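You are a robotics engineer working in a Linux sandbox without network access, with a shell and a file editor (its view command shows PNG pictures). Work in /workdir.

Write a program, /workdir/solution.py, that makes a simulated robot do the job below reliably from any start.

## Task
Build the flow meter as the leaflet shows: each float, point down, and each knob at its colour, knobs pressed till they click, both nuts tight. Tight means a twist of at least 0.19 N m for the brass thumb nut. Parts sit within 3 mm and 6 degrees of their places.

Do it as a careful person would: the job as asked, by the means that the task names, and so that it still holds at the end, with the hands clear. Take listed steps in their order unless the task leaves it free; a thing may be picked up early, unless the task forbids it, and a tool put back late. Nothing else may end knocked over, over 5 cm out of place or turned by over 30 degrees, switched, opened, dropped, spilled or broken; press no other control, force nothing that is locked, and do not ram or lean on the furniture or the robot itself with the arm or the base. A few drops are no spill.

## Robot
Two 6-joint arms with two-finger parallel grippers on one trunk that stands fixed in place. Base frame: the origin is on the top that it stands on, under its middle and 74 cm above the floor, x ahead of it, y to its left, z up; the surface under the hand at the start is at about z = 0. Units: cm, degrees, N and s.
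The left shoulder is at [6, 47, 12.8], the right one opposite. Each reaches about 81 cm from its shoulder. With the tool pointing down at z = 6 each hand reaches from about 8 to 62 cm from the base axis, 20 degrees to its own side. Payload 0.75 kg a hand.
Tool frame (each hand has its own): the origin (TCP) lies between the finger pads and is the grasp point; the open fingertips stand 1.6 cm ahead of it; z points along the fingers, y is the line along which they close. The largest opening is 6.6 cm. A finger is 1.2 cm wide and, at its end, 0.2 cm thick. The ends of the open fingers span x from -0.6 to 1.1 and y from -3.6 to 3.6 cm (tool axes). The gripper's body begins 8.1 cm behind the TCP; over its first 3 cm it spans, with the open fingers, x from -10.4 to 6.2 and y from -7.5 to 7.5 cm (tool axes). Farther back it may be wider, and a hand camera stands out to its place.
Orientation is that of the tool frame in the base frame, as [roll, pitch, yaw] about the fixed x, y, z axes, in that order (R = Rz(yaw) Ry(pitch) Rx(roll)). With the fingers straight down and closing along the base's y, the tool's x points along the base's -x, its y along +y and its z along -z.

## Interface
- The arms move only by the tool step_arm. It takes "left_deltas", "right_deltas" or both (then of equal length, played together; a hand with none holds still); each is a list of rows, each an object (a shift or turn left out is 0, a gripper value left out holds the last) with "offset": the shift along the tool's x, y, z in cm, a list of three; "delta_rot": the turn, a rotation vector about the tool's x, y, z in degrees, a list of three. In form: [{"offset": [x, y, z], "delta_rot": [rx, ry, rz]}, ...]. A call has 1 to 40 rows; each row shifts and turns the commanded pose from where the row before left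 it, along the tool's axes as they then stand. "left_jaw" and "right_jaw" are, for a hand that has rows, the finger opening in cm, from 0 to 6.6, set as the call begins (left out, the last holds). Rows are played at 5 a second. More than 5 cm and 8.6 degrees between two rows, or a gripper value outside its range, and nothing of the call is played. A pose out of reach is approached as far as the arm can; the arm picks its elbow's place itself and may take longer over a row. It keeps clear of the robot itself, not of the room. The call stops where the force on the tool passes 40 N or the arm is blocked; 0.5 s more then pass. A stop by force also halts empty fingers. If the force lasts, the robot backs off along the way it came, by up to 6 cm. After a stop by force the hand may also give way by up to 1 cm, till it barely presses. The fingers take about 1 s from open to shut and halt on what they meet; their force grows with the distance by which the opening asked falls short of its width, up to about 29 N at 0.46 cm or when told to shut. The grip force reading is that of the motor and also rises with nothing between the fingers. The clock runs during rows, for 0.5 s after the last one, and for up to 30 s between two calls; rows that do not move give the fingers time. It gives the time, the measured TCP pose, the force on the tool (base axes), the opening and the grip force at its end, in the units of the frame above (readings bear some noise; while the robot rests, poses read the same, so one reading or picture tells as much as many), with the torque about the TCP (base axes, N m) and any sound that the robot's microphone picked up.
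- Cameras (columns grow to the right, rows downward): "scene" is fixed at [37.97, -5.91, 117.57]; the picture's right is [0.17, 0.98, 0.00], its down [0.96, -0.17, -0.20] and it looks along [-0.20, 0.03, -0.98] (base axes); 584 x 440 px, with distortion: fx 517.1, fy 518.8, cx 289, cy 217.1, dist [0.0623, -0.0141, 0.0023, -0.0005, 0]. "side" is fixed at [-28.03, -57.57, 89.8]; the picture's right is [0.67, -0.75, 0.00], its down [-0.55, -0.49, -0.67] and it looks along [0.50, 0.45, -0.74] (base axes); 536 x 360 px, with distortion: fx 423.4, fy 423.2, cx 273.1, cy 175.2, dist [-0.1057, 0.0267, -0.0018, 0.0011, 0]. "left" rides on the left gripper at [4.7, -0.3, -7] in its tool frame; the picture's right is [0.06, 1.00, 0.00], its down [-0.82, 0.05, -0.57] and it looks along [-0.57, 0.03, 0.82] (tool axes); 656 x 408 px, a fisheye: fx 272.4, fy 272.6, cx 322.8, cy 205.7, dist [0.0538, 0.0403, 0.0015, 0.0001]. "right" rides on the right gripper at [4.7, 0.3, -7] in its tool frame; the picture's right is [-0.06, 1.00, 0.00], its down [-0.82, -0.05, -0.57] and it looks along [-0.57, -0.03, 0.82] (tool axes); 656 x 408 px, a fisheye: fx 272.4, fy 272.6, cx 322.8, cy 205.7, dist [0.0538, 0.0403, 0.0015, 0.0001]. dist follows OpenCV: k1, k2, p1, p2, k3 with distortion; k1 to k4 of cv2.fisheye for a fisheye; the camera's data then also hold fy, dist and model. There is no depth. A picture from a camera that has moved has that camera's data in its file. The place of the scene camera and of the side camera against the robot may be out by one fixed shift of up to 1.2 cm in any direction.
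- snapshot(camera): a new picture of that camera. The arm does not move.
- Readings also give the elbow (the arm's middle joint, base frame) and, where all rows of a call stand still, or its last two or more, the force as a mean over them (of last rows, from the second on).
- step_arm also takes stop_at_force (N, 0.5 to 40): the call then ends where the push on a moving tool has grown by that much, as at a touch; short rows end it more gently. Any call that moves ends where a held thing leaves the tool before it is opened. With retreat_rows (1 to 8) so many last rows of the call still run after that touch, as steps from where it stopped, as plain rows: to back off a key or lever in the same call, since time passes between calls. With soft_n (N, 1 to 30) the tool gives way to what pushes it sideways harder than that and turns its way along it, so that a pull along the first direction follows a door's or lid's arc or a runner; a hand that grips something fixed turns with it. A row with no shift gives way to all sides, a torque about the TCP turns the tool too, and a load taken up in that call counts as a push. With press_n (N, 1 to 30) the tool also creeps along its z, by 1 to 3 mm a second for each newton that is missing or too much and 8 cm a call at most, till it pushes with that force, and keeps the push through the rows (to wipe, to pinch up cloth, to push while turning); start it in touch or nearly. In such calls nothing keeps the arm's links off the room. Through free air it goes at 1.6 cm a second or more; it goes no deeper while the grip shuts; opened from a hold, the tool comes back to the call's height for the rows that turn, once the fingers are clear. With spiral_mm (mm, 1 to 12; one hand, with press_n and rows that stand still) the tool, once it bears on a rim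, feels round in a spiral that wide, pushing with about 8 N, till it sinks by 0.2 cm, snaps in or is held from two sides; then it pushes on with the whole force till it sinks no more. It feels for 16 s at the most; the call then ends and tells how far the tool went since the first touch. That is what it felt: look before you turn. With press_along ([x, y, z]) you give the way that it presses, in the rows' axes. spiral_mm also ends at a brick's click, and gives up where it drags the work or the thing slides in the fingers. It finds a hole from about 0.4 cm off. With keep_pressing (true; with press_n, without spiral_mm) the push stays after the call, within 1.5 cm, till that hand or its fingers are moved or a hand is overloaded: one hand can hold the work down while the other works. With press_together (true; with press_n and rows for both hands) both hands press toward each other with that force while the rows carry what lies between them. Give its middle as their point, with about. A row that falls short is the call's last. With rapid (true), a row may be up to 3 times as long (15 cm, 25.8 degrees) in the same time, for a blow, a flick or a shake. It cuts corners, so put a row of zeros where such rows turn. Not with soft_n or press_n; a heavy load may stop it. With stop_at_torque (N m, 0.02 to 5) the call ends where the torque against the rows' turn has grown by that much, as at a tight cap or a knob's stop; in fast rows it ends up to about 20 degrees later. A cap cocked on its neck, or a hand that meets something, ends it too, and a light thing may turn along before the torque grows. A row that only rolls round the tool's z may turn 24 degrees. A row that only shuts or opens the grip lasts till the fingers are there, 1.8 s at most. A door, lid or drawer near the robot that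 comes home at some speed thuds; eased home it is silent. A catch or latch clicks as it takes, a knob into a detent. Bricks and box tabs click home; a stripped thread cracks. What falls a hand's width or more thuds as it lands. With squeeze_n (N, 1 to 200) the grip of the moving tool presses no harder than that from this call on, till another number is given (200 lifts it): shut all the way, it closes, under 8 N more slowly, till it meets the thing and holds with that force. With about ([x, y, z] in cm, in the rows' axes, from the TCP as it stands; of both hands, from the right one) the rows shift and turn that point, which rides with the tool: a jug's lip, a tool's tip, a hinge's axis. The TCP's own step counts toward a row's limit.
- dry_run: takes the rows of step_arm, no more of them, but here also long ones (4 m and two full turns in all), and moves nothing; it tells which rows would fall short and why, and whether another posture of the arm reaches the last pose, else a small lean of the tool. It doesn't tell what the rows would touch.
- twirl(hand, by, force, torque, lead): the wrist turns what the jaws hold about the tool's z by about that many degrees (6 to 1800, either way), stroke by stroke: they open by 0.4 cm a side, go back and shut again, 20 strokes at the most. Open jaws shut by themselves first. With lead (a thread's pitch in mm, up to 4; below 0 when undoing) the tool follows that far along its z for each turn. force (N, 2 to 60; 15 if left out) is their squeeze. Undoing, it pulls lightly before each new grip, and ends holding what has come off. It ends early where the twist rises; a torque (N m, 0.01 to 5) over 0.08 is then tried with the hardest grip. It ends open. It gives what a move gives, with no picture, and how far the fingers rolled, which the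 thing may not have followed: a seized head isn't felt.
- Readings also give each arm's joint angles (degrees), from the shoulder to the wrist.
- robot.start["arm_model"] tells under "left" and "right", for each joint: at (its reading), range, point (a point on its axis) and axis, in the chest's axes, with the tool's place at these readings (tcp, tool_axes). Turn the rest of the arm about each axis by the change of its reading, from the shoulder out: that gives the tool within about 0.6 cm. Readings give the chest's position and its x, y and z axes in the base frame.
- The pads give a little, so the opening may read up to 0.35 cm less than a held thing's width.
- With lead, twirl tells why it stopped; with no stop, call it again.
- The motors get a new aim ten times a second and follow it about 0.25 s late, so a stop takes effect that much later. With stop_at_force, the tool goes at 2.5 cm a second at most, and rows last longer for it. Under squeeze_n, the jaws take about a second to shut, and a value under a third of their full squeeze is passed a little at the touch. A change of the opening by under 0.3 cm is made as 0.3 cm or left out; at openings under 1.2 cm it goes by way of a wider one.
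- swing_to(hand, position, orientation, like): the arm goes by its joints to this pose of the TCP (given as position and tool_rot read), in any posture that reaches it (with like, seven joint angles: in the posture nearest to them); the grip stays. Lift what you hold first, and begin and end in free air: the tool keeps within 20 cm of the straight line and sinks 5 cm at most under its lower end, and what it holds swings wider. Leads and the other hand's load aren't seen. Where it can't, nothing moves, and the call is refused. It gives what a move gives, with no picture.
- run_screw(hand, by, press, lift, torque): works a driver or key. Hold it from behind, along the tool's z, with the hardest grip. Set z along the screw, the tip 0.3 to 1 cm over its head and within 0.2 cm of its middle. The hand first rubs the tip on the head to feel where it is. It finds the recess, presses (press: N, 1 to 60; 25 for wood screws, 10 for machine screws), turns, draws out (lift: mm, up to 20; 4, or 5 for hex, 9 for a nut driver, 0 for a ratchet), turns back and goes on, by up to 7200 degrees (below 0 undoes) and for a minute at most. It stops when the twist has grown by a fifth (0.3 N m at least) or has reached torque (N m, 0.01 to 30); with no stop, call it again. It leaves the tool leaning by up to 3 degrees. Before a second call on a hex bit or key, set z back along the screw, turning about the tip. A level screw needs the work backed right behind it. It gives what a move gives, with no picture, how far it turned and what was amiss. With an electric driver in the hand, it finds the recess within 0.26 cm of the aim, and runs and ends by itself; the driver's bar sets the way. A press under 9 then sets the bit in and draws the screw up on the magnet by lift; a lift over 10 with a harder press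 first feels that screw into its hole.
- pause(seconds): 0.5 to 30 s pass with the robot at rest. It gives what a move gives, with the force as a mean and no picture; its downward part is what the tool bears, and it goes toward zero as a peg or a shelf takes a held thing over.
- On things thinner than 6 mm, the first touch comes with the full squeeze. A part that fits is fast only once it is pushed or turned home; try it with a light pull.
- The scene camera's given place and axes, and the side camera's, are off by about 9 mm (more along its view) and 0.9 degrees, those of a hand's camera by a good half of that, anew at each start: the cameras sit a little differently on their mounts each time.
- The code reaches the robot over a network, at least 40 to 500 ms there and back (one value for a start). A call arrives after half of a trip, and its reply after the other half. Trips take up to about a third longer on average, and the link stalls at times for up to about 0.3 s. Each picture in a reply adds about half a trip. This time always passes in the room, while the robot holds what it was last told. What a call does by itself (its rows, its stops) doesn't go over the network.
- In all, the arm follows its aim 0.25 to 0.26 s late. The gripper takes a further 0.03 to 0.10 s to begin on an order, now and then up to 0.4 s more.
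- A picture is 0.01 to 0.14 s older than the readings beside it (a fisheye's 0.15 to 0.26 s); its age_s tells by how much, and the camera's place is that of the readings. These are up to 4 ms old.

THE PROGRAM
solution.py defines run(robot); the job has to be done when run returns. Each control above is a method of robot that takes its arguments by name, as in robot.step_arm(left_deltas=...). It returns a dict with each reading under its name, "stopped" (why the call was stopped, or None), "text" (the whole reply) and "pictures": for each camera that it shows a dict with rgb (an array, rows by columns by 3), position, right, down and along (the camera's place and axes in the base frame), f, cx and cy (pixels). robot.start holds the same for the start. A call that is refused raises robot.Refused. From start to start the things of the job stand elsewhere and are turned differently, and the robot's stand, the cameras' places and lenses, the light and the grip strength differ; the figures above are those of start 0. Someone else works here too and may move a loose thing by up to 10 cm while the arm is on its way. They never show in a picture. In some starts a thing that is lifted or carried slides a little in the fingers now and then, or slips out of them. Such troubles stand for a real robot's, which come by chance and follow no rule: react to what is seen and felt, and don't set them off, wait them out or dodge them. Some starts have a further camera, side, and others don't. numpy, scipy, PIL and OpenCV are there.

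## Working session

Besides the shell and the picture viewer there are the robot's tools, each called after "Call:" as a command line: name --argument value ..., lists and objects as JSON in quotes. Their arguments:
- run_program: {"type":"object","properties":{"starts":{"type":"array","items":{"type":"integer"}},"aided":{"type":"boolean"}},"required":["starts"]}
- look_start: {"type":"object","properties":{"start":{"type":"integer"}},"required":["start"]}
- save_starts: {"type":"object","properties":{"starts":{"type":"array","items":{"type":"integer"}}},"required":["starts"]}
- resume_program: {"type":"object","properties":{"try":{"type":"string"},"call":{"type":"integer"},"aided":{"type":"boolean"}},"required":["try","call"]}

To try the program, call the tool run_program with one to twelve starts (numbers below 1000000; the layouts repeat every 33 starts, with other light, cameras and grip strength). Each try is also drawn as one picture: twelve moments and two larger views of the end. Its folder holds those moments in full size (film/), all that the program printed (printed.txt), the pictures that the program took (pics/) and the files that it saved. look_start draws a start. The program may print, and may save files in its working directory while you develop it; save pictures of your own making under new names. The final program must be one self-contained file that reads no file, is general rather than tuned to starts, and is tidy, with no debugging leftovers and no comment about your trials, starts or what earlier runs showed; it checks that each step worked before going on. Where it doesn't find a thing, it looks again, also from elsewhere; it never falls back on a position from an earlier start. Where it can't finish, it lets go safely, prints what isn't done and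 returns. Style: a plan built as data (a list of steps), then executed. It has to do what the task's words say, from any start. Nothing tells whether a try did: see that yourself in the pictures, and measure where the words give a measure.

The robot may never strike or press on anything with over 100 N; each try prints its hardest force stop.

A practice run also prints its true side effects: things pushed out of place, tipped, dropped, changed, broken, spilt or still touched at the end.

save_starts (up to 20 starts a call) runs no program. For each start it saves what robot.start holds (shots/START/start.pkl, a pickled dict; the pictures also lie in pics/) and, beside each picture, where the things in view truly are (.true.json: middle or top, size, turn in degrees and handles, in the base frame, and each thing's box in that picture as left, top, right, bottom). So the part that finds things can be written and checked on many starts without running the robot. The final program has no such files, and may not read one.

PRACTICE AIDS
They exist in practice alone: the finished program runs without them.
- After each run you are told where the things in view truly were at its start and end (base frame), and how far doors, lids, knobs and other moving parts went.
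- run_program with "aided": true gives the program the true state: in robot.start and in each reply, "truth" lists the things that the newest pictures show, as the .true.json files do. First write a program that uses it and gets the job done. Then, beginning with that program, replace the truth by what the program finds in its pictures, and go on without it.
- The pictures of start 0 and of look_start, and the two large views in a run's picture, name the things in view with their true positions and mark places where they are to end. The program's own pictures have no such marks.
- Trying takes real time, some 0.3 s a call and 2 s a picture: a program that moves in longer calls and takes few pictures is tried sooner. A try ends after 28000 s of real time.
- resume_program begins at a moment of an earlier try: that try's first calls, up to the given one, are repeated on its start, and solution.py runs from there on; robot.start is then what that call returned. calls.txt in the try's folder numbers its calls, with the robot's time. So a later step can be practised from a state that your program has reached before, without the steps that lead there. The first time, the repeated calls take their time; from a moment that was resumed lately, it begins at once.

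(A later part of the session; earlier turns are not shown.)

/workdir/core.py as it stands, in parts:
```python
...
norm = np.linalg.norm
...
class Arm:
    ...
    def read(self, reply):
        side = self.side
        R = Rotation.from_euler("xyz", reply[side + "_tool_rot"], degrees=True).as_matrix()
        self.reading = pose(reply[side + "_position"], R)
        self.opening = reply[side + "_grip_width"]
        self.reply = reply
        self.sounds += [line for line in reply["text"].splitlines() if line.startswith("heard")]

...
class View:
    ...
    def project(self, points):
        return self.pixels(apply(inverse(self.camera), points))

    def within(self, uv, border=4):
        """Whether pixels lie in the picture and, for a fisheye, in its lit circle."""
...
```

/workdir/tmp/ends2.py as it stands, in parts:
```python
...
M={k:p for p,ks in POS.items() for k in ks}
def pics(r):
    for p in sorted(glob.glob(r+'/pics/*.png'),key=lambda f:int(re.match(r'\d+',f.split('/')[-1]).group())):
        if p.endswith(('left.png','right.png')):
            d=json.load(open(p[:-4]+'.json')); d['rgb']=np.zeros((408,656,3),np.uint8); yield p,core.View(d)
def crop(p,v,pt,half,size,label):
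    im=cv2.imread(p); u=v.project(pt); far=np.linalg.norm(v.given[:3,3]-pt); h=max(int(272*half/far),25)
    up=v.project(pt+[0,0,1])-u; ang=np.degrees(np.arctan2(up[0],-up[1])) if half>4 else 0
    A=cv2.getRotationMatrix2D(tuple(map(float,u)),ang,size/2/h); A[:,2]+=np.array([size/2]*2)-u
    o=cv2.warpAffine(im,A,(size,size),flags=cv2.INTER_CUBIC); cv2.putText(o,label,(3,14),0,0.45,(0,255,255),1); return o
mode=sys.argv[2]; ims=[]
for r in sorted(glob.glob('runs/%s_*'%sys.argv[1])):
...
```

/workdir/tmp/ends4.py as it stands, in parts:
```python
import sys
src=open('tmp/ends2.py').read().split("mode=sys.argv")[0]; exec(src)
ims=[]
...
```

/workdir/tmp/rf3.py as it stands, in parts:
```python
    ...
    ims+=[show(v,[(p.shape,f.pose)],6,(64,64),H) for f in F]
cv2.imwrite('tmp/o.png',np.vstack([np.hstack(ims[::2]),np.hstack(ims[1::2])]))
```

View /workdir/tmp/f053.png

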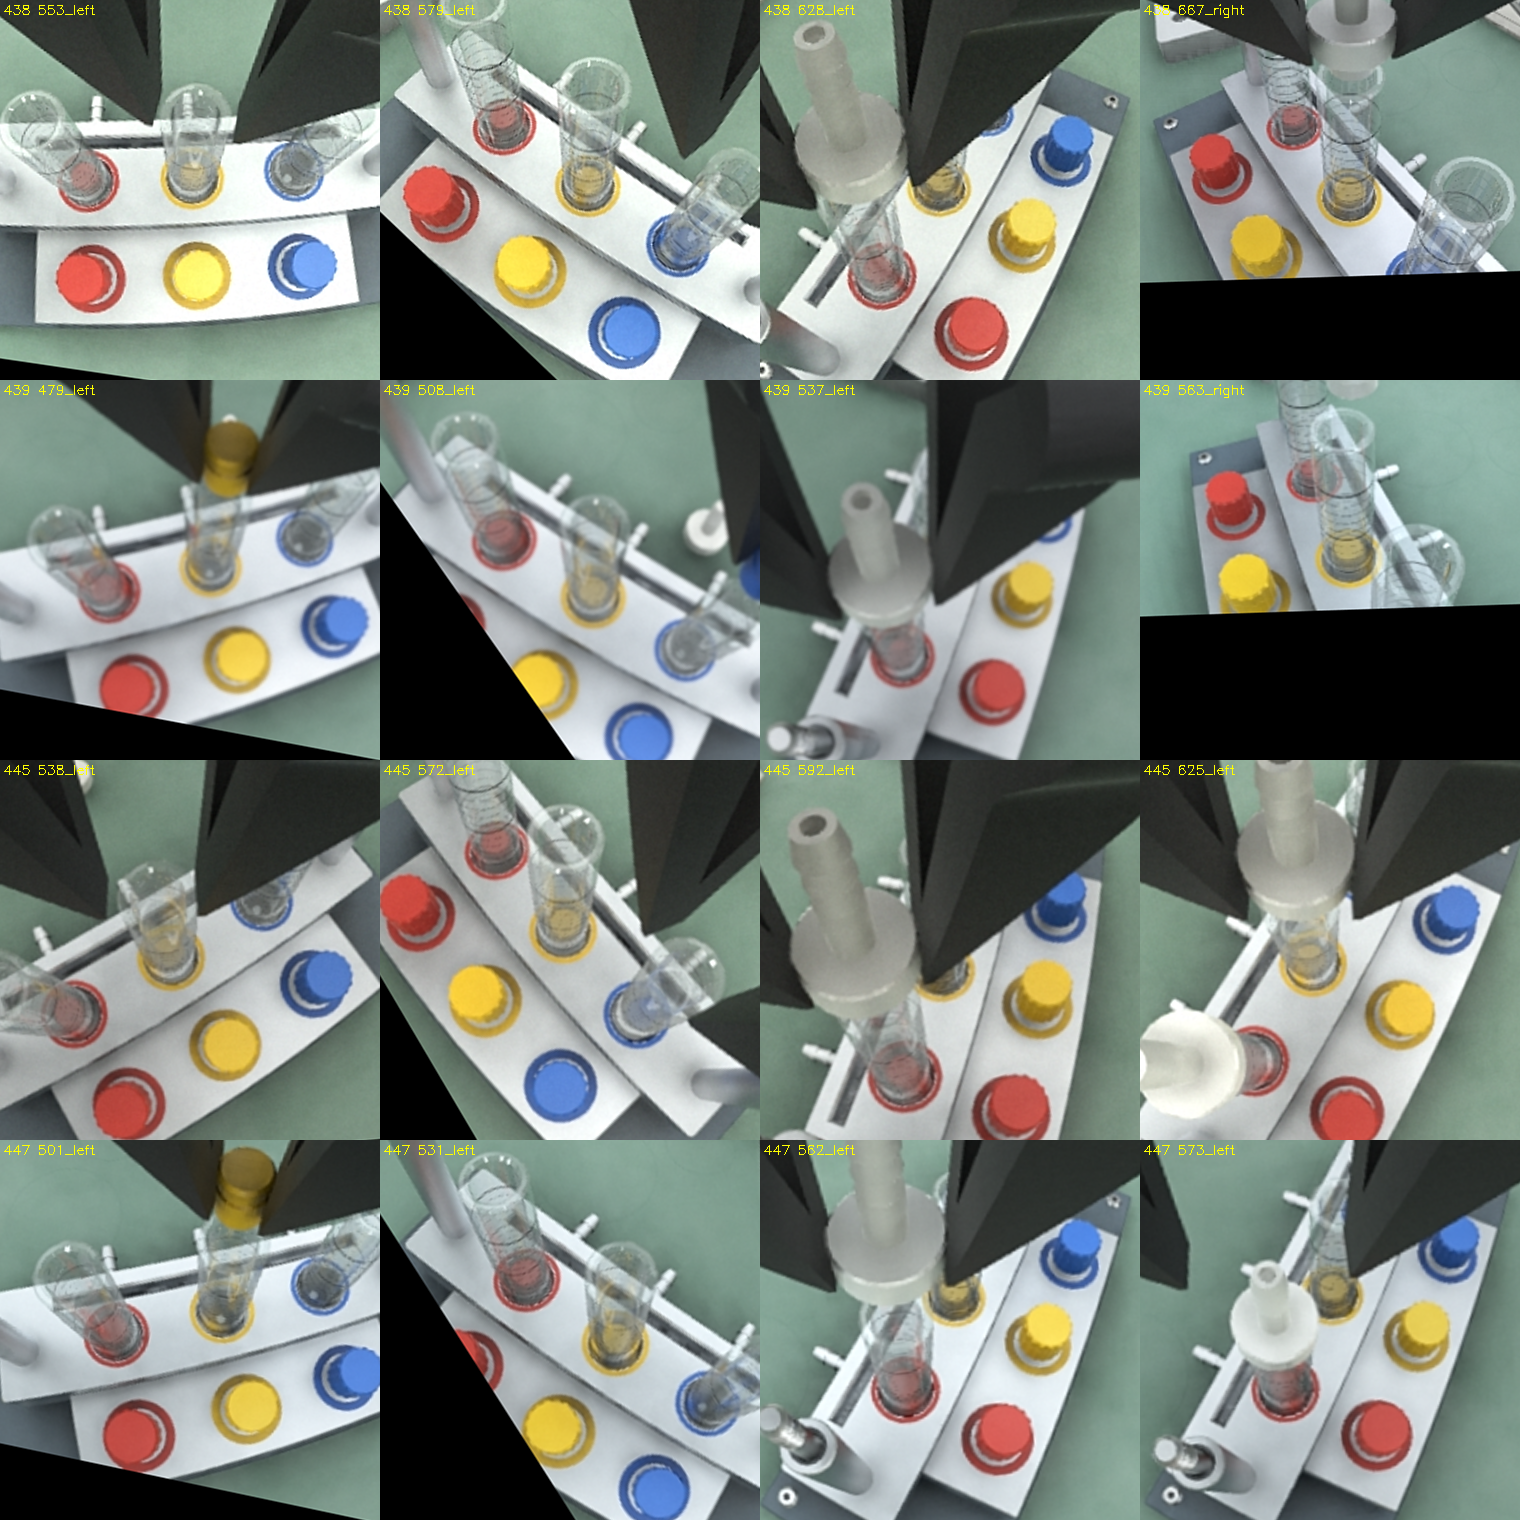

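```bash
cd /workdir && ls runs/053_start439/pics | awk -F_ '{print $1+0, $2}' | sort -n | awk '$1>500 && $1<760 {printf "%s%s ", $1, substr($2,1,1)}'; echo; cat > tmp/x2.py <<'EOF'
import sys,re
src=open('tmp/ends2.py').read().split("mode=sys.argv")[0]; exec(src)
r='runs/053_start439'; L=list(pics(r)); ims=[]
num=lambda p:int(p.split('/')[-1].split('_')[0])
pt=np.array([27,10.4,4.]); c=[(p,v) for p,v in L if 510<num(p)<640 and np.linalg.norm(v.given[:3,3]-pt)<28 and v.within(v.project(pt),20)]
for p,v in [c[i] for i in np.linspace(0,len(c)-1,4).astype(int)]: ims.append(crop(p,v,pt,5,380,p.split('/')[-1][:-4]))
for p,v in [(p,v) for p,v in L if 634<num(p)<680][:8]:
    im=cv2.resize(cv2.imread(p)[:,124:532],(380,380)); cv2.putText(im,p.split('/')[-1][:-4],(3,14),0,0.5,(0,255,255),1); ims.append(im)
while len(ims)%4: ims.append(0*ims[0])
cv2.imwrite('tmp/o.png',np.vstack([np.hstack(ims[i:i+4]) for i in range(0,len(ims),4)]))
EOF
python3 tmp/x2.py
```

```text
502l 502l 505l 505l 508l 508l 518l 518l 523l 523l 527l 527l 531l 531l 534l 534l 537l 537l 545l 545l 551r 551r 556r 556r 560r 560r 563r 563r 566r 566r 579r 579r 584r 584r 590r 590r 594r 594r 597r 597r 600r 600r 614r 614r 620l 620l 625l 625l 629l 629l 634r 634r 636r 636r 639r 639r 645r 645r 650r 650r 654r 654r 657l 657l 662r 662r 675r 675r 684l 684l 687l 687l 691l 691l 694l 694l 697l 697l 700l 700l 703l 703l 707l 707l 710l 710l 713l 713l 718r 718r 721r 721r 725r 725r 728r 728r 731r 731r 734r 734r 738r 738r 741r 741r 744r 744r 747r 747r 753l 753l 
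```

View /workdir/tmp/o.png

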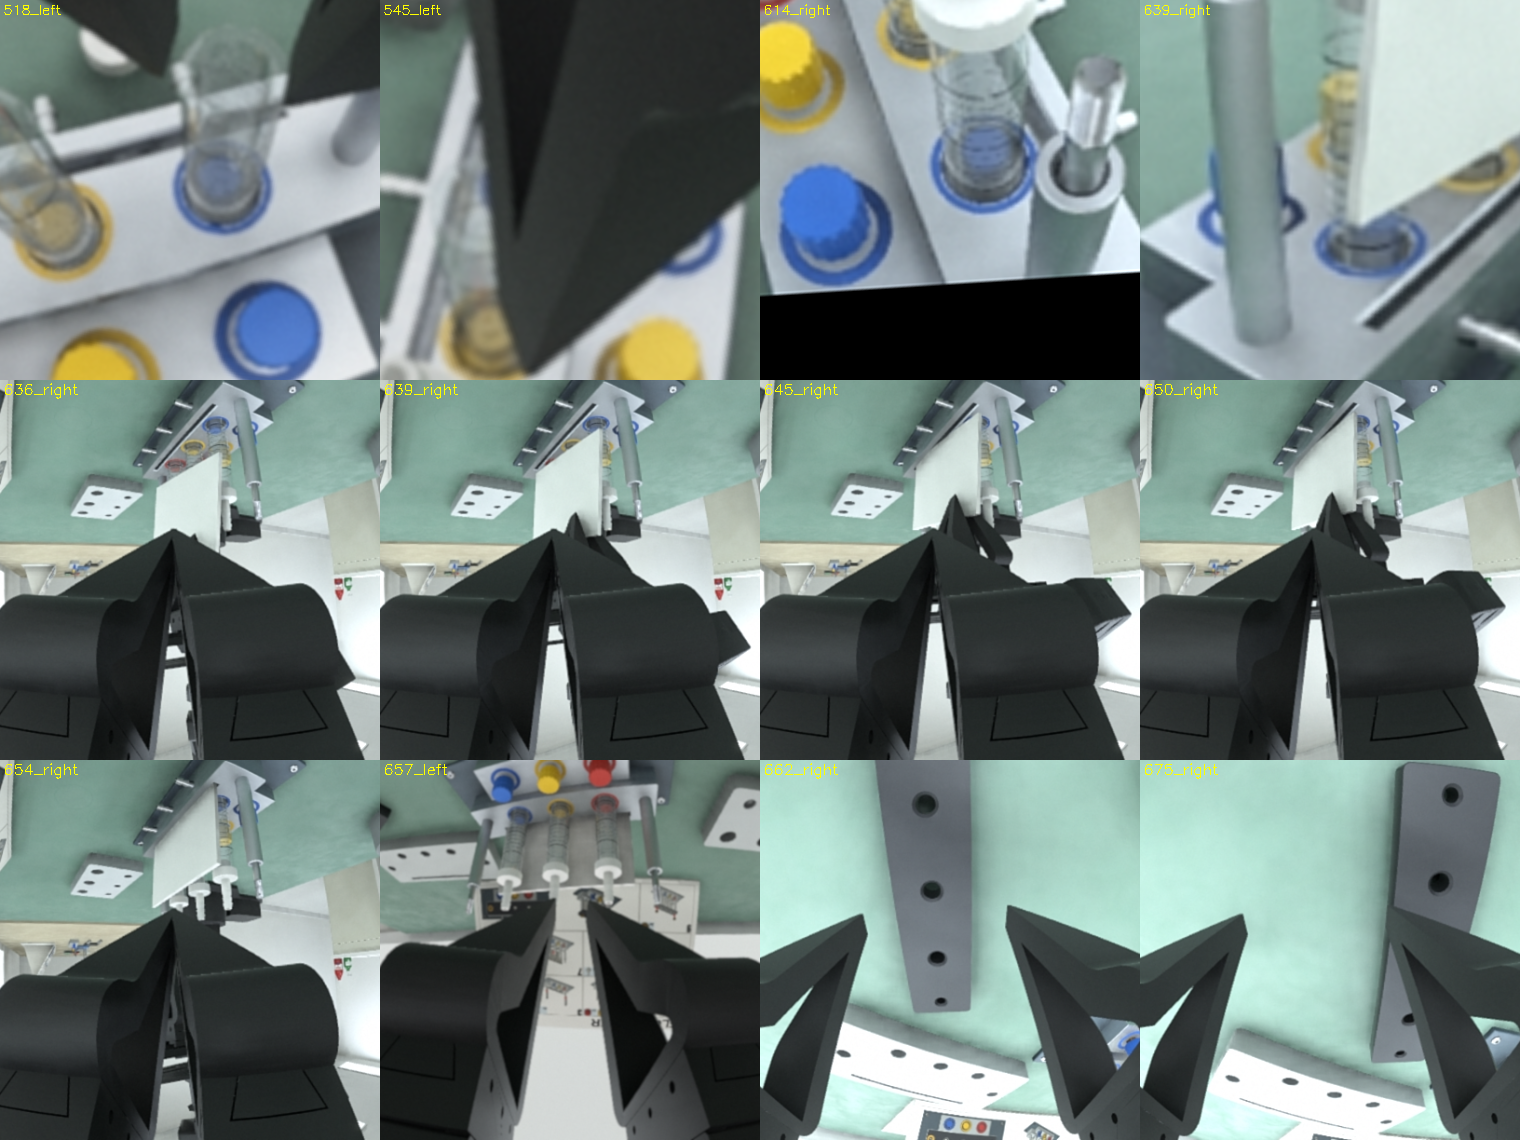

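Call:
run_program --starts '[448,449,450,451,452,453,454,455,456,457,458,459]'

```text
start 448: the program ran to its end; ended at 1430 s after 905 calls; force stops 0; side effects: none; picture: runs/054_start448/film.png
truly, at the start (base frame, cm): flow tube middle [37.9, 44.0, 5.1], turned -95.0 degrees; red float middle [40.2, 34.7, 1.1], turned -133.0 degrees; outlet stopper middle [2.5, -17.0, 2.3], turned 106.0 degrees; flow tube middle [37.4, 38.5, 5.1], turned -95.0 degrees; yellow float middle [39.2, 22.9, 1.1], turned -73.0 degrees; outlet stopper middle [15.6, -8.1, 2.3], turned -88.0 degrees; flow tube middle [36.9, 33.1, 5.1], turned -95.0 degrees; blue float middle [32.1, 44.5, 2.6], turned -95.0 degrees; outlet stopper middle [41.7, -0.7, 1.1], turned 140.0 degrees; spacer sleeve middle [34.5, -7.1, 4.9], turned -76.0 degrees; spacer sleeve middle [38.7, -24.2, 4.9], turned -76.0 degrees; backing plate middle [40.3, -14.7, 5.3], turned -76.0 degrees; head bar middle [3.1, -21.8, 0.8], turned 46.0 degrees; red valve knob middle [32.4, 26.8, 0.9], turned 175.0 degrees; yellow valve knob middle [18.5, 42.8, 0.9], turned -118.0 degrees; blue valve knob middle [18.5, 18.4, 0.9], turned 52.0 degrees
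truly, at the end (base frame, cm): flow tube middle [32.0, 14.6, 6.5], turned -150.0 degrees; outlet stopper middle [32.0, 10.0, 12.4], turned 31.0 degrees; flow tube middle [32.0, 5.4, 6.5], turned -135.0 degrees; outlet stopper middle [32.0, 14.6, 12.4], turned -56.0 degrees; blue float middle [32.1, 5.4, 3.1], turned 179.0 degrees; outlet stopper middle [32.0, 5.4, 12.4], turned -20.0 degrees; spacer sleeve middle [32.0, 18.6, 7.7], turned -68.0 degrees; spacer sleeve middle [32.0, 1.4, 7.7], turned -55.0 degrees; backing plate middle [33.8, 10.1, 7.1], turned -90.0 degrees; head bar middle [32.0, 10.1, 12.7], turned 90.0 degrees; red valve knob middle [27.8, 14.6, 3.8], turned -154.0 degrees; blue valve knob middle [27.8, 5.4, 3.8], turned 98.0 degrees; brass thumb nut middle [32.0, 18.6, 14.2], turned -162.0 degrees; brass thumb nut middle [32.0, 1.4, 14.2], turned 115.0 degrees; flow tube holder middle [34.4, 38.8, 1.1], turned -95.0 degrees; outlet holder middle [36.5, -15.7, 1.1], turned -77.0 degrees

start 449: the program ran to its end; ended at 1550 s after 974 calls; force stops 0; side effects: none; picture: runs/054_start449/film.png
truly, at the start (base frame, cm): flow tube middle [25.8, 36.5, 5.1], turned -90.0 degrees; red float middle [20.0, 31.0, 2.6], turned -90.0 degrees; outlet stopper middle [19.6, 17.6, 2.3], turned 139.0 degrees; flow tube middle [25.8, 31.0, 5.1], turned -90.0 degrees; yellow float middle [15.8, 24.0, 1.1], turned -31.0 degrees; outlet stopper middle [35.5, 9.4, 2.3], turned 85.0 degrees; flow tube middle [25.8, 25.5, 5.1], turned -90.0 degrees; blue float middle [29.6, 36.8, 1.1], turned -135.0 degrees; outlet stopper middle [9.3, 2.1, 2.3], turned -118.0 degrees; spacer sleeve middle [24.6, -12.1, 4.9], turned -74.0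 degrees; spacer sleeve middle [29.5, -29.0, 4.9], turned -74.0 degrees; backing plate middle [30.7, -19.5, 5.3], turned -74.0 degrees; head bar middle [-0.2, -26.3, 0.8], turned 40.0 degrees; red valve knob middle [13.7, 16.2, 0.9], turned 146.0 degrees; yellow valve knob middle [4.7, 24.4, 0.9], turned -76.0 degrees; blue valve knob middle [9.3, 17.5, 0.9], turned 175.0 degrees
truly, at the end (base frame, cm): flow tube middle [22.0, 9.6, 6.5], turned -135.0 degrees; red float middle [22.0, 9.7, 3.1], turned -113.0 degrees; outlet stopper middle [22.0, 0.4, 12.4], turned 4.0 degrees; flow tube middle [22.0, 0.4, 6.5], turned -120.0 degrees; yellow float middle [22.0, 5.0, 3.1], turned -52.0 degrees; outlet stopper middle [22.0, 9.6, 12.4], turned 55.0 degrees; flow tube middle [22.0, 5.0, 6.5], turned -120.0 degrees; blue float middle [21.9, 0.5, 3.1], turned 174.0 degrees; outlet stopper middle [22.0, 5.0, 12.4], turned 122.0 degrees; spacer sleeve middle [22.0, 13.6, 7.7], turned -58.0 degrees; spacer sleeve middle [22.0, -3.6, 7.7], turned -37.0 degrees; backing plate middle [23.8, 5.1, 7.1], turned -90.0 degrees; head bar middle [22.0, 5.0, 12.7], turned 90.0 degrees; red valve knob middle [17.8, 9.6, 3.8], turned -49.0 degrees; yellow valve knob middle [17.8, 5.0, 3.8], turned 36.0 degrees; blue valve knob middle [17.8, 0.4, 3.8], turned -111.0 degrees
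yellow knob: the yellow knob is not where it was

start 450: the program ran to its end; ended at 1598 s after 1006 calls; force stops 0; side effects: none; picture: runs/054_start450/film.png
truly, at the start (base frame, cm): flow tube middle [40.8, 43.8, 5.1], turned -96.0 degrees; red float middle [34.4, 39.0, 2.6], turned -96.0 degrees; outlet stopper middle [44.5, -7.2, 2.3], turned 49.0 degrees; flow tube middle [40.2, 38.4, 5.1], turned -96.0 degrees; yellow float middle [33.8, 33.6, 2.6], turned -96.0 degrees; outlet stopper middle [22.6, -40.8, 2.3], turned -22.0 degrees; flow tube middle [39.6, 32.9, 5.1], turned -96.0 degrees; blue float middle [30.1, 50.4, 1.1], turned 91.0 degrees; outlet stopper middle [15.6, -32.8, 2.3], turned -110.0 degrees; spacer sleeve middle [33.5, -12.2, 4.9], turned -93.0 degrees; spacer sleeve middle [32.5, -29.7, 4.9], turned -93.0 degrees; backing plate middle [36.8, -21.2, 5.3], turned -93.0 degrees; head bar middle [22.6, -18.0, 0.8], turned -95.0 degrees; red valve knob middle [15.4, 20.3, 0.9], turned 24.0 degrees; yellow valve knob middle [16.9, 38.6, 0.9], turned -26.0 degrees; blue valve knob middle [26.3, 31.8, 0.9], turned -75.0 degrees
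truly, at the end (base frame, cm): flow tube middle [32.0, 10.0, 6.5], turned -154.0 degrees; red float middle [32.1, 14.6, 3.1], turned -98.0 degrees; outlet stopper middle [32.0, 14.6, 12.4], turned 34.0 degrees; flow tube middle [32.0, 5.4, 6.5], turned -150.0 degrees; yellow float middle [32.0, 10.1, 3.1], turned -111.0 degrees; outlet stopper middle [32.0, 10.0, 12.4], turned 116.0 degrees; flow tube middle [32.0, 14.6, 6.5], turned -121.0 degrees; outlet stopper middle [32.0, 5.4, 12.4], turned 132.0 degrees; spacer sleeve middle [32.0, 18.6, 7.7], turned -68.0 degrees; spacer sleeve middle [32.0, 1.4, 7.7], turned -56.0 degrees; backing plate middle [33.8, 10.0, 7.1], turned -90.0 degrees; head bar middle [32.0, 10.0, 12.7], turned -90.0 degrees; red valve knob middle [27.8, 14.6, 3.8], turned 101.0 degrees; yellow valve knob middle [27.8, 10.0, 3.8], turned -24.0 degrees; blue valve knob middle [27.8, 5.4, 3.8], turned -44.0 degrees; brass thumb nut middle [32.0, 18.6, 14.2], turned 70.0 degrees

start 451: the program ran to its end; ended at 1399 s after 918 calls; force stops 0; side effects: none; picture: runs/054_start451/film.png
truly, at the start (base frame, cm): flow tube middle [36.9, 32.6, 5.1], turned -89.0 degrees; red float middle [41.8, 25.3, 1.1], turned 127.0 degrees; outlet stopper middle [27.7, -35.9, 2.3], turned 0.0 degrees; flow tube middle [37.0, 27.1, 5.1], turned -89.0 degrees; yellow float middle [33.9, 13.6, 1.1], turned -92.0 degrees; outlet stopper middle [17.1, -23.6, 2.3], turned 7.0 degrees; flow tube middle [37.0, 21.6, 5.1], turned -89.0 degrees; blue float middle [31.1, 32.6, 2.6], turned -89.0 degrees; outlet stopper middle [15.5, -36.5, 2.3], turned -178.0 degrees; spacer sleeve middle [37.0, -16.5, 4.9], turned -86.0 degrees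; spacer sleeve middle [38.2, -34.1, 4.9], turned -86.0 degrees; backing plate middle [41.4, -25.1, 5.3], turned -86.0 degrees; head bar middle [25.2, -22.5, 0.8], turned -90.0 degrees; red valve knob middle [22.8, 11.8, 0.9], turned -45.0 degrees; yellow valve knob middle [16.3, 26.3, 0.9], turned 143.0 degrees; blue valve knob middle [20.9, 23.8, 0.9], turned 94.0 degrees
truly, at the end (base frame, cm): flow tube middle [32.0, 0.0, 6.5], turned -120.0 degrees; red float middle [32.0, 4.7, 3.1], turned 107.0 degrees; outlet stopper middle [32.0, 0.1, 12.4], turned 30.0 degrees; flow tube middle [32.0, 4.6, 6.5], turned -119.0 degrees; outlet stopper middle [32.0, 4.6, 12.4], turned 5.0 degrees; flow tube middle [32.0, -4.6, 6.5], turned -105.0 degrees; blue float middle [32.0, -4.5, 3.1], turned -37.0 degrees; outlet stopper middle [32.0, -4.6, 12.4], turned -148.0 degrees; spacer sleeve middle [32.0, -8.6, 7.7], turned -76.0 degrees; spacer sleeve middle [32.0, 8.6, 7.7], turned -52.0 degrees; backing plate middle [33.8, 0.0, 7.1], turned -90.0 degrees; head bar middle [32.0, 0.0, 12.7], turned -90.0 degrees; red valve knob middle [27.8, 4.6, 3.8], turned 14.0 degrees; yellow valve knob middle [27.8, 0.0, 3.8], turned 173.0 degrees; blue valve knob middle [27.8, -4.6, 3.8], turned 139.0 degrees; brass thumb nut middle [32.0, -8.6, 14.2], turned -155.0 degrees

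start 452: the program ran to its end; ended at 1692 s after 1091 calls; force stops 0; side effects: none; picture: runs/054_start452/film.png
truly, at the start (base frame, cm): flow tube middle [39.8, 22.2, 5.1], turned -97.0 degrees; red float middle [24.1, 14.2, 1.1], turned 57.0 degrees; outlet stopper middle [46.5, -34.5, 2.3], turned 7.0 degrees; flow tube middle [39.1, 16.8, 5.1], turned -97.0 degrees; yellow float middle [24.6, 10.2, 1.1], turned -67.0 degrees; outlet stopper middle [40.2, -55.0, 2.3], turned 75.0 degrees; flow tube middle [38.4, 11.3, 5.1], turned -97.0 degrees; blue float middle [26.4, 27.0, 1.1], turned 91.0 degrees; outlet stopper middle [42.6, -40.1, 2.3], turned -28.0 degrees; spacer sleeve middle [34.0, -28.2, 4.9], turned -89.0 degrees; spacer sleeve middle [34.3, -45.8, 4.9], turned -89.0 degrees; backing plate middle [38.0, -37.0, 5.3], turned -89.0 degrees; head bar middle [9.1, -20.6, 0.8], turned 116.0 degrees; red valve knob middle [7.5, 2.7, 0.9], turned 55.0 degrees; yellow valve knob middle [31.7, 29.4, 0.9], turned 156.0 degrees; blue valve knob middle [18.8, 9.6, 0.9], turned 138.0 degrees
truly, at the end (base frame, cm): flow tube middle [32.0, -5.4, 6.5], turned -132.0 degrees; red float middle [32.1, -5.5, 3.1], turned 51.0 degrees; outlet stopper middle [32.0, -10.0, 12.4], turned 51.0 degrees; flow tube middle [32.0, -14.6, 6.5], turned -135.0 degrees; yellow float middle [32.0, -10.0, 3.1], turned 75.0 degrees; outlet stopper middle [32.0, -5.4, 12.4], turned 150.0 degrees; flow tube middle [32.0, -10.0, 6.5], turned -105.0 degrees; blue float middle [32.0, -14.5, 3.1], turned 86.0 degrees; outlet stopper middle [32.0, -14.6, 12.4], turned 16.0 degrees; spacer sleeve middle [32.0, -18.6, 7.7], turned -69.0 degrees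; spacer sleeve middle [32.0, -1.4, 7.7], turned -30.0 degrees; backing plate middle [33.8, -9.9, 7.1], turned -90.0 degrees; head bar middle [32.0, -10.0, 12.7], turned 90.0 degrees; red valve knob middle [27.8, -5.4, 3.8], turned 175.0 degrees; yellow valve knob middle [27.8, -10.0, 3.8], turned 162.0 degrees; blue valve knob middle [27.8, -14.6, 3.8], turned 64.0 degrees
tube: the tube does not come to rest on its seat
yellow float: the yellow float is not where it was
yellow float: the yellow float is the other way round
nut: the right arm stopped: out of reach

start 453: the program ran to its end; ended at 1659 s after 885 calls; force stops 0; side effects: none; picture: runs/054_start453/film.png
truly, at the start (base frame, cm): flow tube middle [35.8, 41.5, 5.1], turned -90.0 degrees; red float middle [39.4, 37.1, 1.1], turned -177.0 degrees; outlet stopper middle [15.0, 5.8, 2.3], turned 80.0 degrees; flow tube middle [35.8, 36.0, 5.1], turned -90.0 degrees; yellow float middle [39.4, 33.9, 1.1], turned 172.0 degrees; outlet stopper middle [47.2, -16.1, 2.3], turned 124.0 degrees; flow tube middle [35.8, 30.5, 5.1], turned -90.0 degrees; blue float middle [40.2, 44.7, 1.1], turned -137.0 degrees; outlet stopper middle [8.6, -6.6, 2.3], turned 165.0 degrees; spacer sleeve middle [35.3, -7.1, 4.9], turned -88.0 degrees; spacer sleeve middle [36.0, -24.7, 4.9], turned -88.0 degrees; backing plate middle [39.5, -15.7, 5.3], turned -88.0 degrees; head bar middle [14.3, -13.6, 0.8], turned -138.0 degrees; red valve knob middle [40.8, 19.6, 0.9], turned 144.0 degrees; yellow valve knob middle [23.6, 41.2, 0.9], turned -84.0 degrees; blue valve knob middle [21.1, 31.1, 0.9], turned -64.0 degrees
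truly, at the end (base frame, cm): flow tube middle [32.0, 10.0, 6.5], turned -136.0 degrees; outlet stopper middle [32.0, 14.6, 12.4], turned 110.0 degrees; flow tube middle [32.0, 5.4, 6.5], turned -135.0 degrees; yellow float middle [32.0, 10.1, 3.1], turned 97.0 degrees; outlet stopper middle [32.0, 5.4, 12.4], turned 139.0 degrees; flow tube middle [32.0, 14.6, 6.5], turned -120.0 degrees; blue float middle [32.1, 5.4, 3.1], turned 180.0 degrees; outlet stopper middle [32.0, 10.1, 12.4], turned 180.0 degrees; spacer sleeve middle [32.0, 18.6, 7.7], turned -90.0 degrees; backing plate middle [33.8, 10.1, 7.1], turned -90.0 degrees; head bar middle [32.0, 10.0, 12.7], turned -90.0 degrees; red valve knob middle [27.8, 14.6, 3.8], turned -171.0 degrees; yellow valve knob middle [27.8, 10.0, 3.8], turned -100.0 degrees; blue valve knob middle [27.8, 5.4, 3.8], turned -33.0 degrees; brass thumb nut middle [32.0, 1.4, 14.2], turned -139.0 degrees; brass thumb nut middle [32.0, 18.6, 14.2], turned -111.0 degrees

start 454: the program ran to its end; ended at 2040 s after 1049 calls; force stops 0; side effects: none; picture: runs/054_start454/film.png
truly, at the start (base frame, cm): flow tube middle [37.6, 45.2, 5.1], turned -81.0 degrees; red float middle [30.1, 37.5, 1.1], turned 105.0 degrees; outlet stopper middle [46.5, -19.5, 2.3], turned 145.0 degrees; flow tube middle [38.5, 39.8, 5.1], turned -81.0 degrees; yellow float middle [26.4, 31.2, 1.1], turned 139.0 degrees; outlet stopper middle [27.6, -22.5, 2.3], turned -109.0 degrees; flow tube middle [39.3, 34.4, 5.1], turned -81.0 degrees; blue float middle [28.5, 46.0, 1.1], turned -59.0 degrees; outlet stopper middle [14.7, -32.9, 2.3], turned 62.0 degrees; spacer sleeve middle [37.5, -8.4, 4.9], turned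 -90.0 degrees; spacer sleeve middle [37.3, -26.0, 4.9], turned -90.0 degrees; backing plate middle [41.2, -17.2, 5.3], turned -90.0 degrees; head bar middle [14.1, -13.5, 0.8], turned -152.0 degrees; red valve knob middle [13.8, 24.5, 0.9], turned -91.0 degrees; yellow valve knob middle [17.9, 52.5, 0.9], turned 37.0 degrees; blue valve knob middle [2.0, 26.8, 0.9], turned -83.0 degrees
truly, at the end (base frame, cm): flow tube middle [32.0, 10.0, 6.5], turned -135.0 degrees; flow tube middle [32.0, 5.4, 6.5], turned -136.0 degrees; outlet stopper middle [32.0, 14.6, 12.4], turned -48.0 degrees; flow tube middle [32.0, 14.6, 6.5], turned -105.0 degrees; spacer sleeve middle [32.0, 18.6, 7.7], turned -68.0 degrees; backing plate middle [33.8, 10.1, 7.1], turned -90.0 degrees; head bar middle [32.0, 10.0, 12.7], turned -90.0 degrees; red valve knob middle [27.8, 14.6, 3.8], turned -14.0 degrees; yellow valve knob middle [27.8, 10.0, 3.8], turned -158.0 degrees; brass thumb nut middle [32.0, 1.4, 14.2], turned 51.0 degrees; brass thumb nut middle [32.0, 18.6, 14.2], turned 168.0 degrees; flow tube holder middle [35.5, 39.4, 1.1], turned -80.0 degrees; outlet holder middle [37.4, -17.2, 1.1], turned -91.0 degrees
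yellow knob: the left arm stopped: out of reach
yellow knob: the left arm stopped: out of reach
yellow knob: the left arm stopped: out of reach
head bar: the head bar has slipped out of the fingers
head bar: the left arm stopped: stopped in row 1 (left hand): the held thing left the tool; the commanded pose is now the measured one
head bar: no head bar is to be seen

start 455: the program ran to its end; ended at 1647 s after 1031 calls; force stops 0; side effects: none; picture: runs/054_start455/film.png
truly, at the start (base frame, cm): flow tube middle [33.8, 40.6, 5.1], turned -82.0 degrees; red float middle [28.8, 34.4, 2.6], turned -82.0 degrees; outlet stopper middle [23.0, -35.8, 2.3], turned 155.0 degrees; flow tube middle [34.6, 35.1, 5.1], turned -82.0 degrees; yellow float middle [24.3, 17.5, 1.1], turned 163.0 degrees; outlet stopper middle [44.3, -31.8, 2.3], turned 65.0 degrees; flow tube middle [35.3, 29.7, 5.1], turned -82.0 degrees; blue float middle [28.1, 39.8, 2.6], turned -82.0 degrees; outlet stopper middle [32.2, -36.0, 2.3], turned 34.0 degrees; spacer sleeve middle [31.6, -10.1, 4.9], turned -84.0 degrees; spacer sleeve middle [33.3, -27.6, 4.9], turned -84.0 degrees; backing plate middle [36.2, -18.5, 5.3], turned -84.0 degrees; head bar middle [14.9, -20.8, 0.8], turned -83.0 degrees; red valve knob middle [11.5, 25.7, 0.9], turned 146.0 degrees; yellow valve knob middle [21.5, 28.8, 0.9], turned -123.0 degrees; blue valve knob middle [6.5, 28.7, 0.9], turned -165.0 degrees
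truly, at the end (base frame, cm): flow tube middle [32.0, 5.0, 6.5], turned -135.0 degrees; red float middle [31.9, 9.6, 3.1], turned -70.0 degrees; outlet stopper middle [32.0, 5.0, 12.4], turned -176.0 degrees; flow tube middle [32.0, 9.6, 6.5], turned -120.0 degrees; yellow float middle [32.0, 5.1, 3.1], turned 169.0 degrees; outlet stopper middle [32.0, 9.6, 12.4], turned 94.0 degrees; flow tube middle [32.0, 0.4, 6.5], turned -105.0 degrees; blue float middle [32.0, 0.4, 3.1], turned -106.0 degrees; outlet stopper middle [32.0, 0.4, 12.4], turned 78.0 degrees; spacer sleeve middle [32.0, 13.6, 7.7], turned -66.0 degrees; spacer sleeve middle [32.0, -3.6, 7.7], turned -52.0 degrees; backing plate middle [33.8, 5.1, 7.1], turned -90.0 degrees; head bar middle [32.0, 5.0, 12.7], turned -90.0 degrees; red valve knob middle [27.8, 9.6, 3.8], turned -149.0 degrees; yellow valve knob middle [27.8, 5.0, 3.8], turned -108.0 degrees; blue valve knob middle [27.8, 0.4, 3.8], turned 104.0 degrees
red knob: the red knob is not where it was

start 456: the program ran to its end; ended at 1565 s after 915 calls; force stops 0; side effects: none; picture: runs/054_start456/film.png
truly, at the start (base frame, cm): flow tube middle [29.7, 32.8, 5.1], turned -89.0 degrees; red float middle [35.6, 23.8, 1.1], turned 143.0 degrees; outlet stopper middle [41.2, -29.3, 2.3], turned 98.0 degrees; flow tube middle [29.8, 27.3, 5.1], turned -89.0 degrees; yellow float middle [22.6, 15.0, 1.1], turned -139.0 degrees; outlet stopper middle [24.6, -14.0, 2.3], turned 74.0 degrees; flow tube middle [29.9, 21.8, 5.1], turned -89.0 degrees; blue float middle [24.0, 36.2, 1.1], turned 0.0 degrees; outlet stopper middle [39.9, -13.3, 2.3], turned 155.0 degrees; spacer sleeve middle [28.4,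 -20.5, 4.9], turned -83.0 degrees; spacer sleeve middle [30.5, -37.9, 4.9], turned -83.0 degrees; backing plate middle [33.3, -28.8, 5.3], turned -83.0 degrees; head bar middle [15.4, -12.3, 0.8], turned 89.0 degrees; red valve knob middle [16.3, 10.6, 0.9], turned -56.0 degrees; yellow valve knob middle [8.4, 28.6, 0.9], turned 31.0 degrees; blue valve knob middle [19.2, 30.5, 0.9], turned -85.0 degrees
truly, at the end (base frame, cm): flow tube middle [27.0, 4.6, 6.5], turned -119.0 degrees; outlet stopper middle [27.0, 0.0, 12.4], turned 128.0 degrees; flow tube middle [27.0, -4.6, 6.5], turned -120.0 degrees; outlet stopper middle [27.0, -4.6, 12.4], turned -166.0 degrees; flow tube middle [27.0, 0.0, 6.5], turned -105.0 degrees; blue float middle [27.0, -4.5, 3.1], turned -7.0 degrees; outlet stopper middle [27.0, 4.7, 12.4], turned -175.0 degrees; spacer sleeve middle [27.0, -8.6, 7.7], turned -75.0 degrees; spacer sleeve middle [27.0, 8.6, 7.7], turned -37.0 degrees; backing plate middle [28.8, 0.1, 7.1], turned -90.0 degrees; head bar middle [27.0, 0.0, 12.7], turned 90.0 degrees; red valve knob middle [22.8, 4.6, 3.8], turned -116.0 degrees; yellow valve knob middle [22.8, 0.0, 3.8], turned 74.0 degrees; blue valve knob middle [22.8, -4.6, 3.8], turned -55.0 degrees; brass thumb nut middle [27.0, -8.6, 14.2], turned -135.0 degrees; brass thumb nut middle [27.0, 8.6, 14.2], turned 8.0 degrees

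start 457: the program ran to its end; ended at 1595 s after 1012 calls; force stops 0; side effects: none; picture: runs/054_start457/film.png
truly, at the start (base frame, cm): flow tube middle [35.3, 29.3, 5.1], turned -89.0 degrees; red float middle [41.5, 27.0, 1.1], turned -165.0 degrees; outlet stopper middle [20.3, -39.5, 1.6], turned 151.0 degrees; flow tube middle [35.3, 23.8, 5.1], turned -89.0 degrees; yellow float middle [37.1, 11.1, 1.1], turned -72.0 degrees; outlet stopper middle [16.2, -3.9, 2.3], turned -40.0 degrees; flow tube middle [35.4, 18.3, 5.1], turned -89.0 degrees; blue float middle [24.7, 29.8, 1.1], turned -11.0 degrees; outlet stopper middle [31.1, -12.8, 2.3], turned 16.0 degrees; spacer sleeve middle [36.9, -23.2, 4.9], turned -100.0 degrees; spacer sleeve middle [33.8, -40.5, 4.9], turned -100.0 degrees; backing plate middle [39.1, -32.5, 5.3], turned -100.0 degrees; head bar middle [23.5, -41.4, 0.8], turned -85.0 degrees; red valve knob middle [19.0, 10.1, 0.9], turned -94.0 degrees; yellow valve knob middle [17.2, 29.8, 0.9], turned -74.0 degrees; blue valve knob middle [23.0, 17.6, 0.9], turned -51.0 degrees
truly, at the end (base frame, cm): flow tube middle [32.0, 0.0, 6.5], turned -120.0 degrees; red float middle [32.0, 4.7, 3.1], turned 165.0 degrees; outlet stopper middle [32.0, -4.6, 12.4], turned -172.0 degrees; flow tube middle [32.0, -4.6, 6.5], turned -105.0 degrees; yellow float middle [32.1, 0.0, 3.1], turned -26.0 degrees; outlet stopper middle [32.0, 4.6, 12.4], turned -26.0 degrees; flow tube middle [32.0, 4.6, 6.5], turned -105.0 degrees; blue float middle [32.0, -4.5, 3.1], turned -44.0 degrees; outlet stopper middle [32.0, 0.0, 12.4], turned 61.0 degrees; spacer sleeve middle [32.0, 8.6, 7.7], turned -77.0 degrees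; spacer sleeve middle [32.0, -8.6, 7.7], turned -11.0 degrees; backing plate middle [33.8, 0.0, 7.1], turned -90.0 degrees; head bar middle [32.0, 0.0, 12.7], turned -90.0 degrees; red valve knob middle [27.8, 4.6, 3.8], turned -153.0 degrees; yellow valve knob middle [27.8, 0.0, 3.8], turned -44.0 degrees; blue valve knob middle [27.8, -4.6, 3.8], turned -2.0 degrees
red knob: the red knob does not go in

start 458: the program ran to its end; ended at 1506 s after 1004 calls; force stops 0; side effects: none; picture: runs/054_start458/film.png
truly, at the start (base frame, cm): flow tube middle [41.0, 46.5, 5.1], turned -85.0 degrees; red float middle [26.6, 43.6, 1.1], turned -147.0 degrees; outlet stopper middle [21.7, 19.0, 2.3], turned 9.0 degrees; flow tube middle [41.5, 41.0, 5.1], turned -85.0 degrees; yellow float middle [24.4, 36.3, 1.1], turned 62.0 degrees; outlet stopper middle [14.0, -0.9, 1.1], turned 2.0 degrees; flow tube middle [42.0, 35.5, 5.1], turned -85.0 degrees; blue float middle [25.8, 54.1, 1.1], turned -162.0 degrees; outlet stopper middle [32.5, 1.2, 2.3], turned 40.0 degrees; spacer sleeve middle [38.3, -7.1, 4.9], turned -88.0 degrees; spacer sleeve middle [38.8, -24.7, 4.9], turned -88.0 degrees; backing plate middle [42.3, -15.8, 5.3], turned -88.0 degrees; head bar middle [13.9, -10.1, 0.8], turned 1.0 degrees; red valve knob middle [4.0, 31.3, 0.9], turned -99.0 degrees; yellow valve knob middle [29.4, 49.9, 0.9], turned 20.0 degrees; blue valve knob middle [20.9, 34.2, 0.9], turned -137.0 degrees
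truly, at the end (base frame, cm): flow tube middle [32.0, 15.0, 6.5], turned -135.0 degrees; red float middle [32.0, 19.6, 3.1], turned -141.0 degrees; outlet stopper middle [32.0, 19.6, 12.4], turned 24.0 degrees; flow tube middle [32.0, 19.6, 6.5], turned -120.0 degrees; yellow float middle [32.0, 14.9, 3.1], turned 135.0 degrees; outlet stopper middle [32.0, 10.4, 12.4], turned -122.0 degrees; flow tube middle [32.0, 10.4, 6.5], turned -135.0 degrees; blue float middle [32.0, 10.4, 3.1], turned 179.0 degrees; outlet stopper middle [32.0, 15.0, 12.4], turned 84.0 degrees; spacer sleeve middle [32.0, 23.6, 7.7], turned -71.0 degrees; spacer sleeve middle [32.0, 6.4, 7.7], turned -54.0 degrees; backing plate middle [33.8, 15.0, 7.1], turned -90.0 degrees; head bar middle [32.0, 14.9, 12.7], turned -90.0 degrees; red valve knob middle [27.8, 19.6, 3.8], turned -159.0 degrees; yellow valve knob middle [27.8, 15.0, 3.8], turned -11.0 degrees; blue valve knob middle [27.8, 10.4, 3.8], turned 89.0 degrees
blue knob: the blue knob is not where it was

start 459: the program ran to its end; ended at 1678 s after 965 calls; force stops 0; side effects: none; picture: runs/054_start459/film.png
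truly, at the start (base frame, cm): flow tube middle [36.4, 27.4, 5.1], turned -67.0 degrees; red float middle [24.5, 24.8, 1.1], turned 133.0 degrees; outlet stopper middle [39.5, 4.0, 2.3], turned 116.0 degrees; flow tube middle [38.6, 22.3, 5.1], turned -67.0 degrees; yellow float middle [31.8, 15.5, 1.1], turned 85.0 degrees; outlet stopper middle [22.4, 1.1, 2.3], turned -142.0 degrees; flow tube middle [40.7, 17.2, 5.1], turned -67.0 degrees; blue float middle [26.7, 34.3, 1.1], turned -152.0 degrees; outlet stopper middle [12.8, -23.0, 0.9], turned 102.0 degrees; spacer sleeve middle [38.8, -16.6, 4.9], turned -108.0 degrees; spacer sleeve middle [33.4, -33.4, 4.9], turned -108.0 degrees; backing plate middle [39.7, -26.2, 5.3], turned -108.0 degrees; head bar middle [4.0, -25.9, 0.8], turned 106.0 degrees; red valve knob middle [9.0, 14.7, 0.9], turned -162.0 degrees; yellow valve knob middle [8.7, 20.5, 0.9], turned 2.0 degrees; blue valve knob middle [17.9, 30.3, 0.9], turned -18.0 degrees
truly, at the end (base frame, cm): flow tube middle [32.0, -4.6, 6.5], turned -90.0 degrees; red float middle [32.0, 4.7, 3.1], turned 114.0 degrees; outlet stopper middle [32.0, 0.0, 12.4], turned 26.0 degrees; flow tube middle [32.0, 4.6, 6.5], turned -92.0 degrees; yellow float middle [32.0, 0.1, 3.1], turned -68.0 degrees; outlet stopper middle [32.0, 4.6, 12.4], turned -127.0 degrees; flow tube middle [32.0, 0.0, 6.5], turned -90.0 degrees; blue float middle [32.0, -4.6, 3.1], turned 179.0 degrees; outlet stopper middle [32.0, -4.6, 12.4], turned -94.0 degrees; spacer sleeve middle [32.0, -8.5, 7.7], turned -99.0 degrees; spacer sleeve middle [32.0, 8.6, 7.7], turned -77.0 degrees; backing plate middle [33.8, 0.1, 7.1], turned -90.0 degrees; head bar middle [32.0, 0.0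, 12.7], turned 90.0 degrees; red valve knob middle [27.8, 4.6, 3.8], turned -72.0 degrees; yellow valve knob middle [27.8, 0.0, 3.8], turned 47.0 degrees; blue valve knob middle [27.8, -4.6, 3.8], turned 29.0 degrees
```

```bash
cd /workdir; python3 tmp/ends2.py 054 nuts; cp tmp/o_nuts.png tmp/n054.png; cat > tmp/x3.py <<'EOF'
import sys,re
src=open('tmp/ends2.py').read().split("mode=sys.argv")[0]; exec(src)
# latest pictures that show all three sockets from the front, and the end state from the witness
ims=[]
for k in map(int,sys.argv[2:]):
    r='runs/%s_start%d'%(sys.argv[1],k); m=np.array([*M[k%33],0.]); L=list(pics(r)); row=[]
    for y in (4.6,0,-4.6):
        pt=m+[0,y,4]; c=[]
        for p,v in L:
            d=v.given[:3,3]-pt; uv=v.project(pt)
            if np.linalg.norm(d)<28 and d[0]<-3 and v.within(uv,20) and uv[1]<135: c.append((p,v))
        n=len(c); p,v=c[int(0.8*n)]; row.append(crop(p,v,pt,5,300,'%d %s'%(k,p.split('/')[-1][:-4])))
    p,v=L[-1]; row.append(crop(p,v,m+[0,0,8],13,300,'%d %s'%(k,p.split('/')[-1][:-4])))
    p,v=c[-1]; row.append(crop(p,v,m+[-2,0,4],9,300,'%d %s'%(k,p.split('/')[-1][:-4])))
    ims.append(np.hstack(row))
cv2.imwrite('tmp/o.png',np.vstack(ims))
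EOF
python3 tmp/x3.py 054 448 450 451 453 454 456
```

```text
(no output)
```

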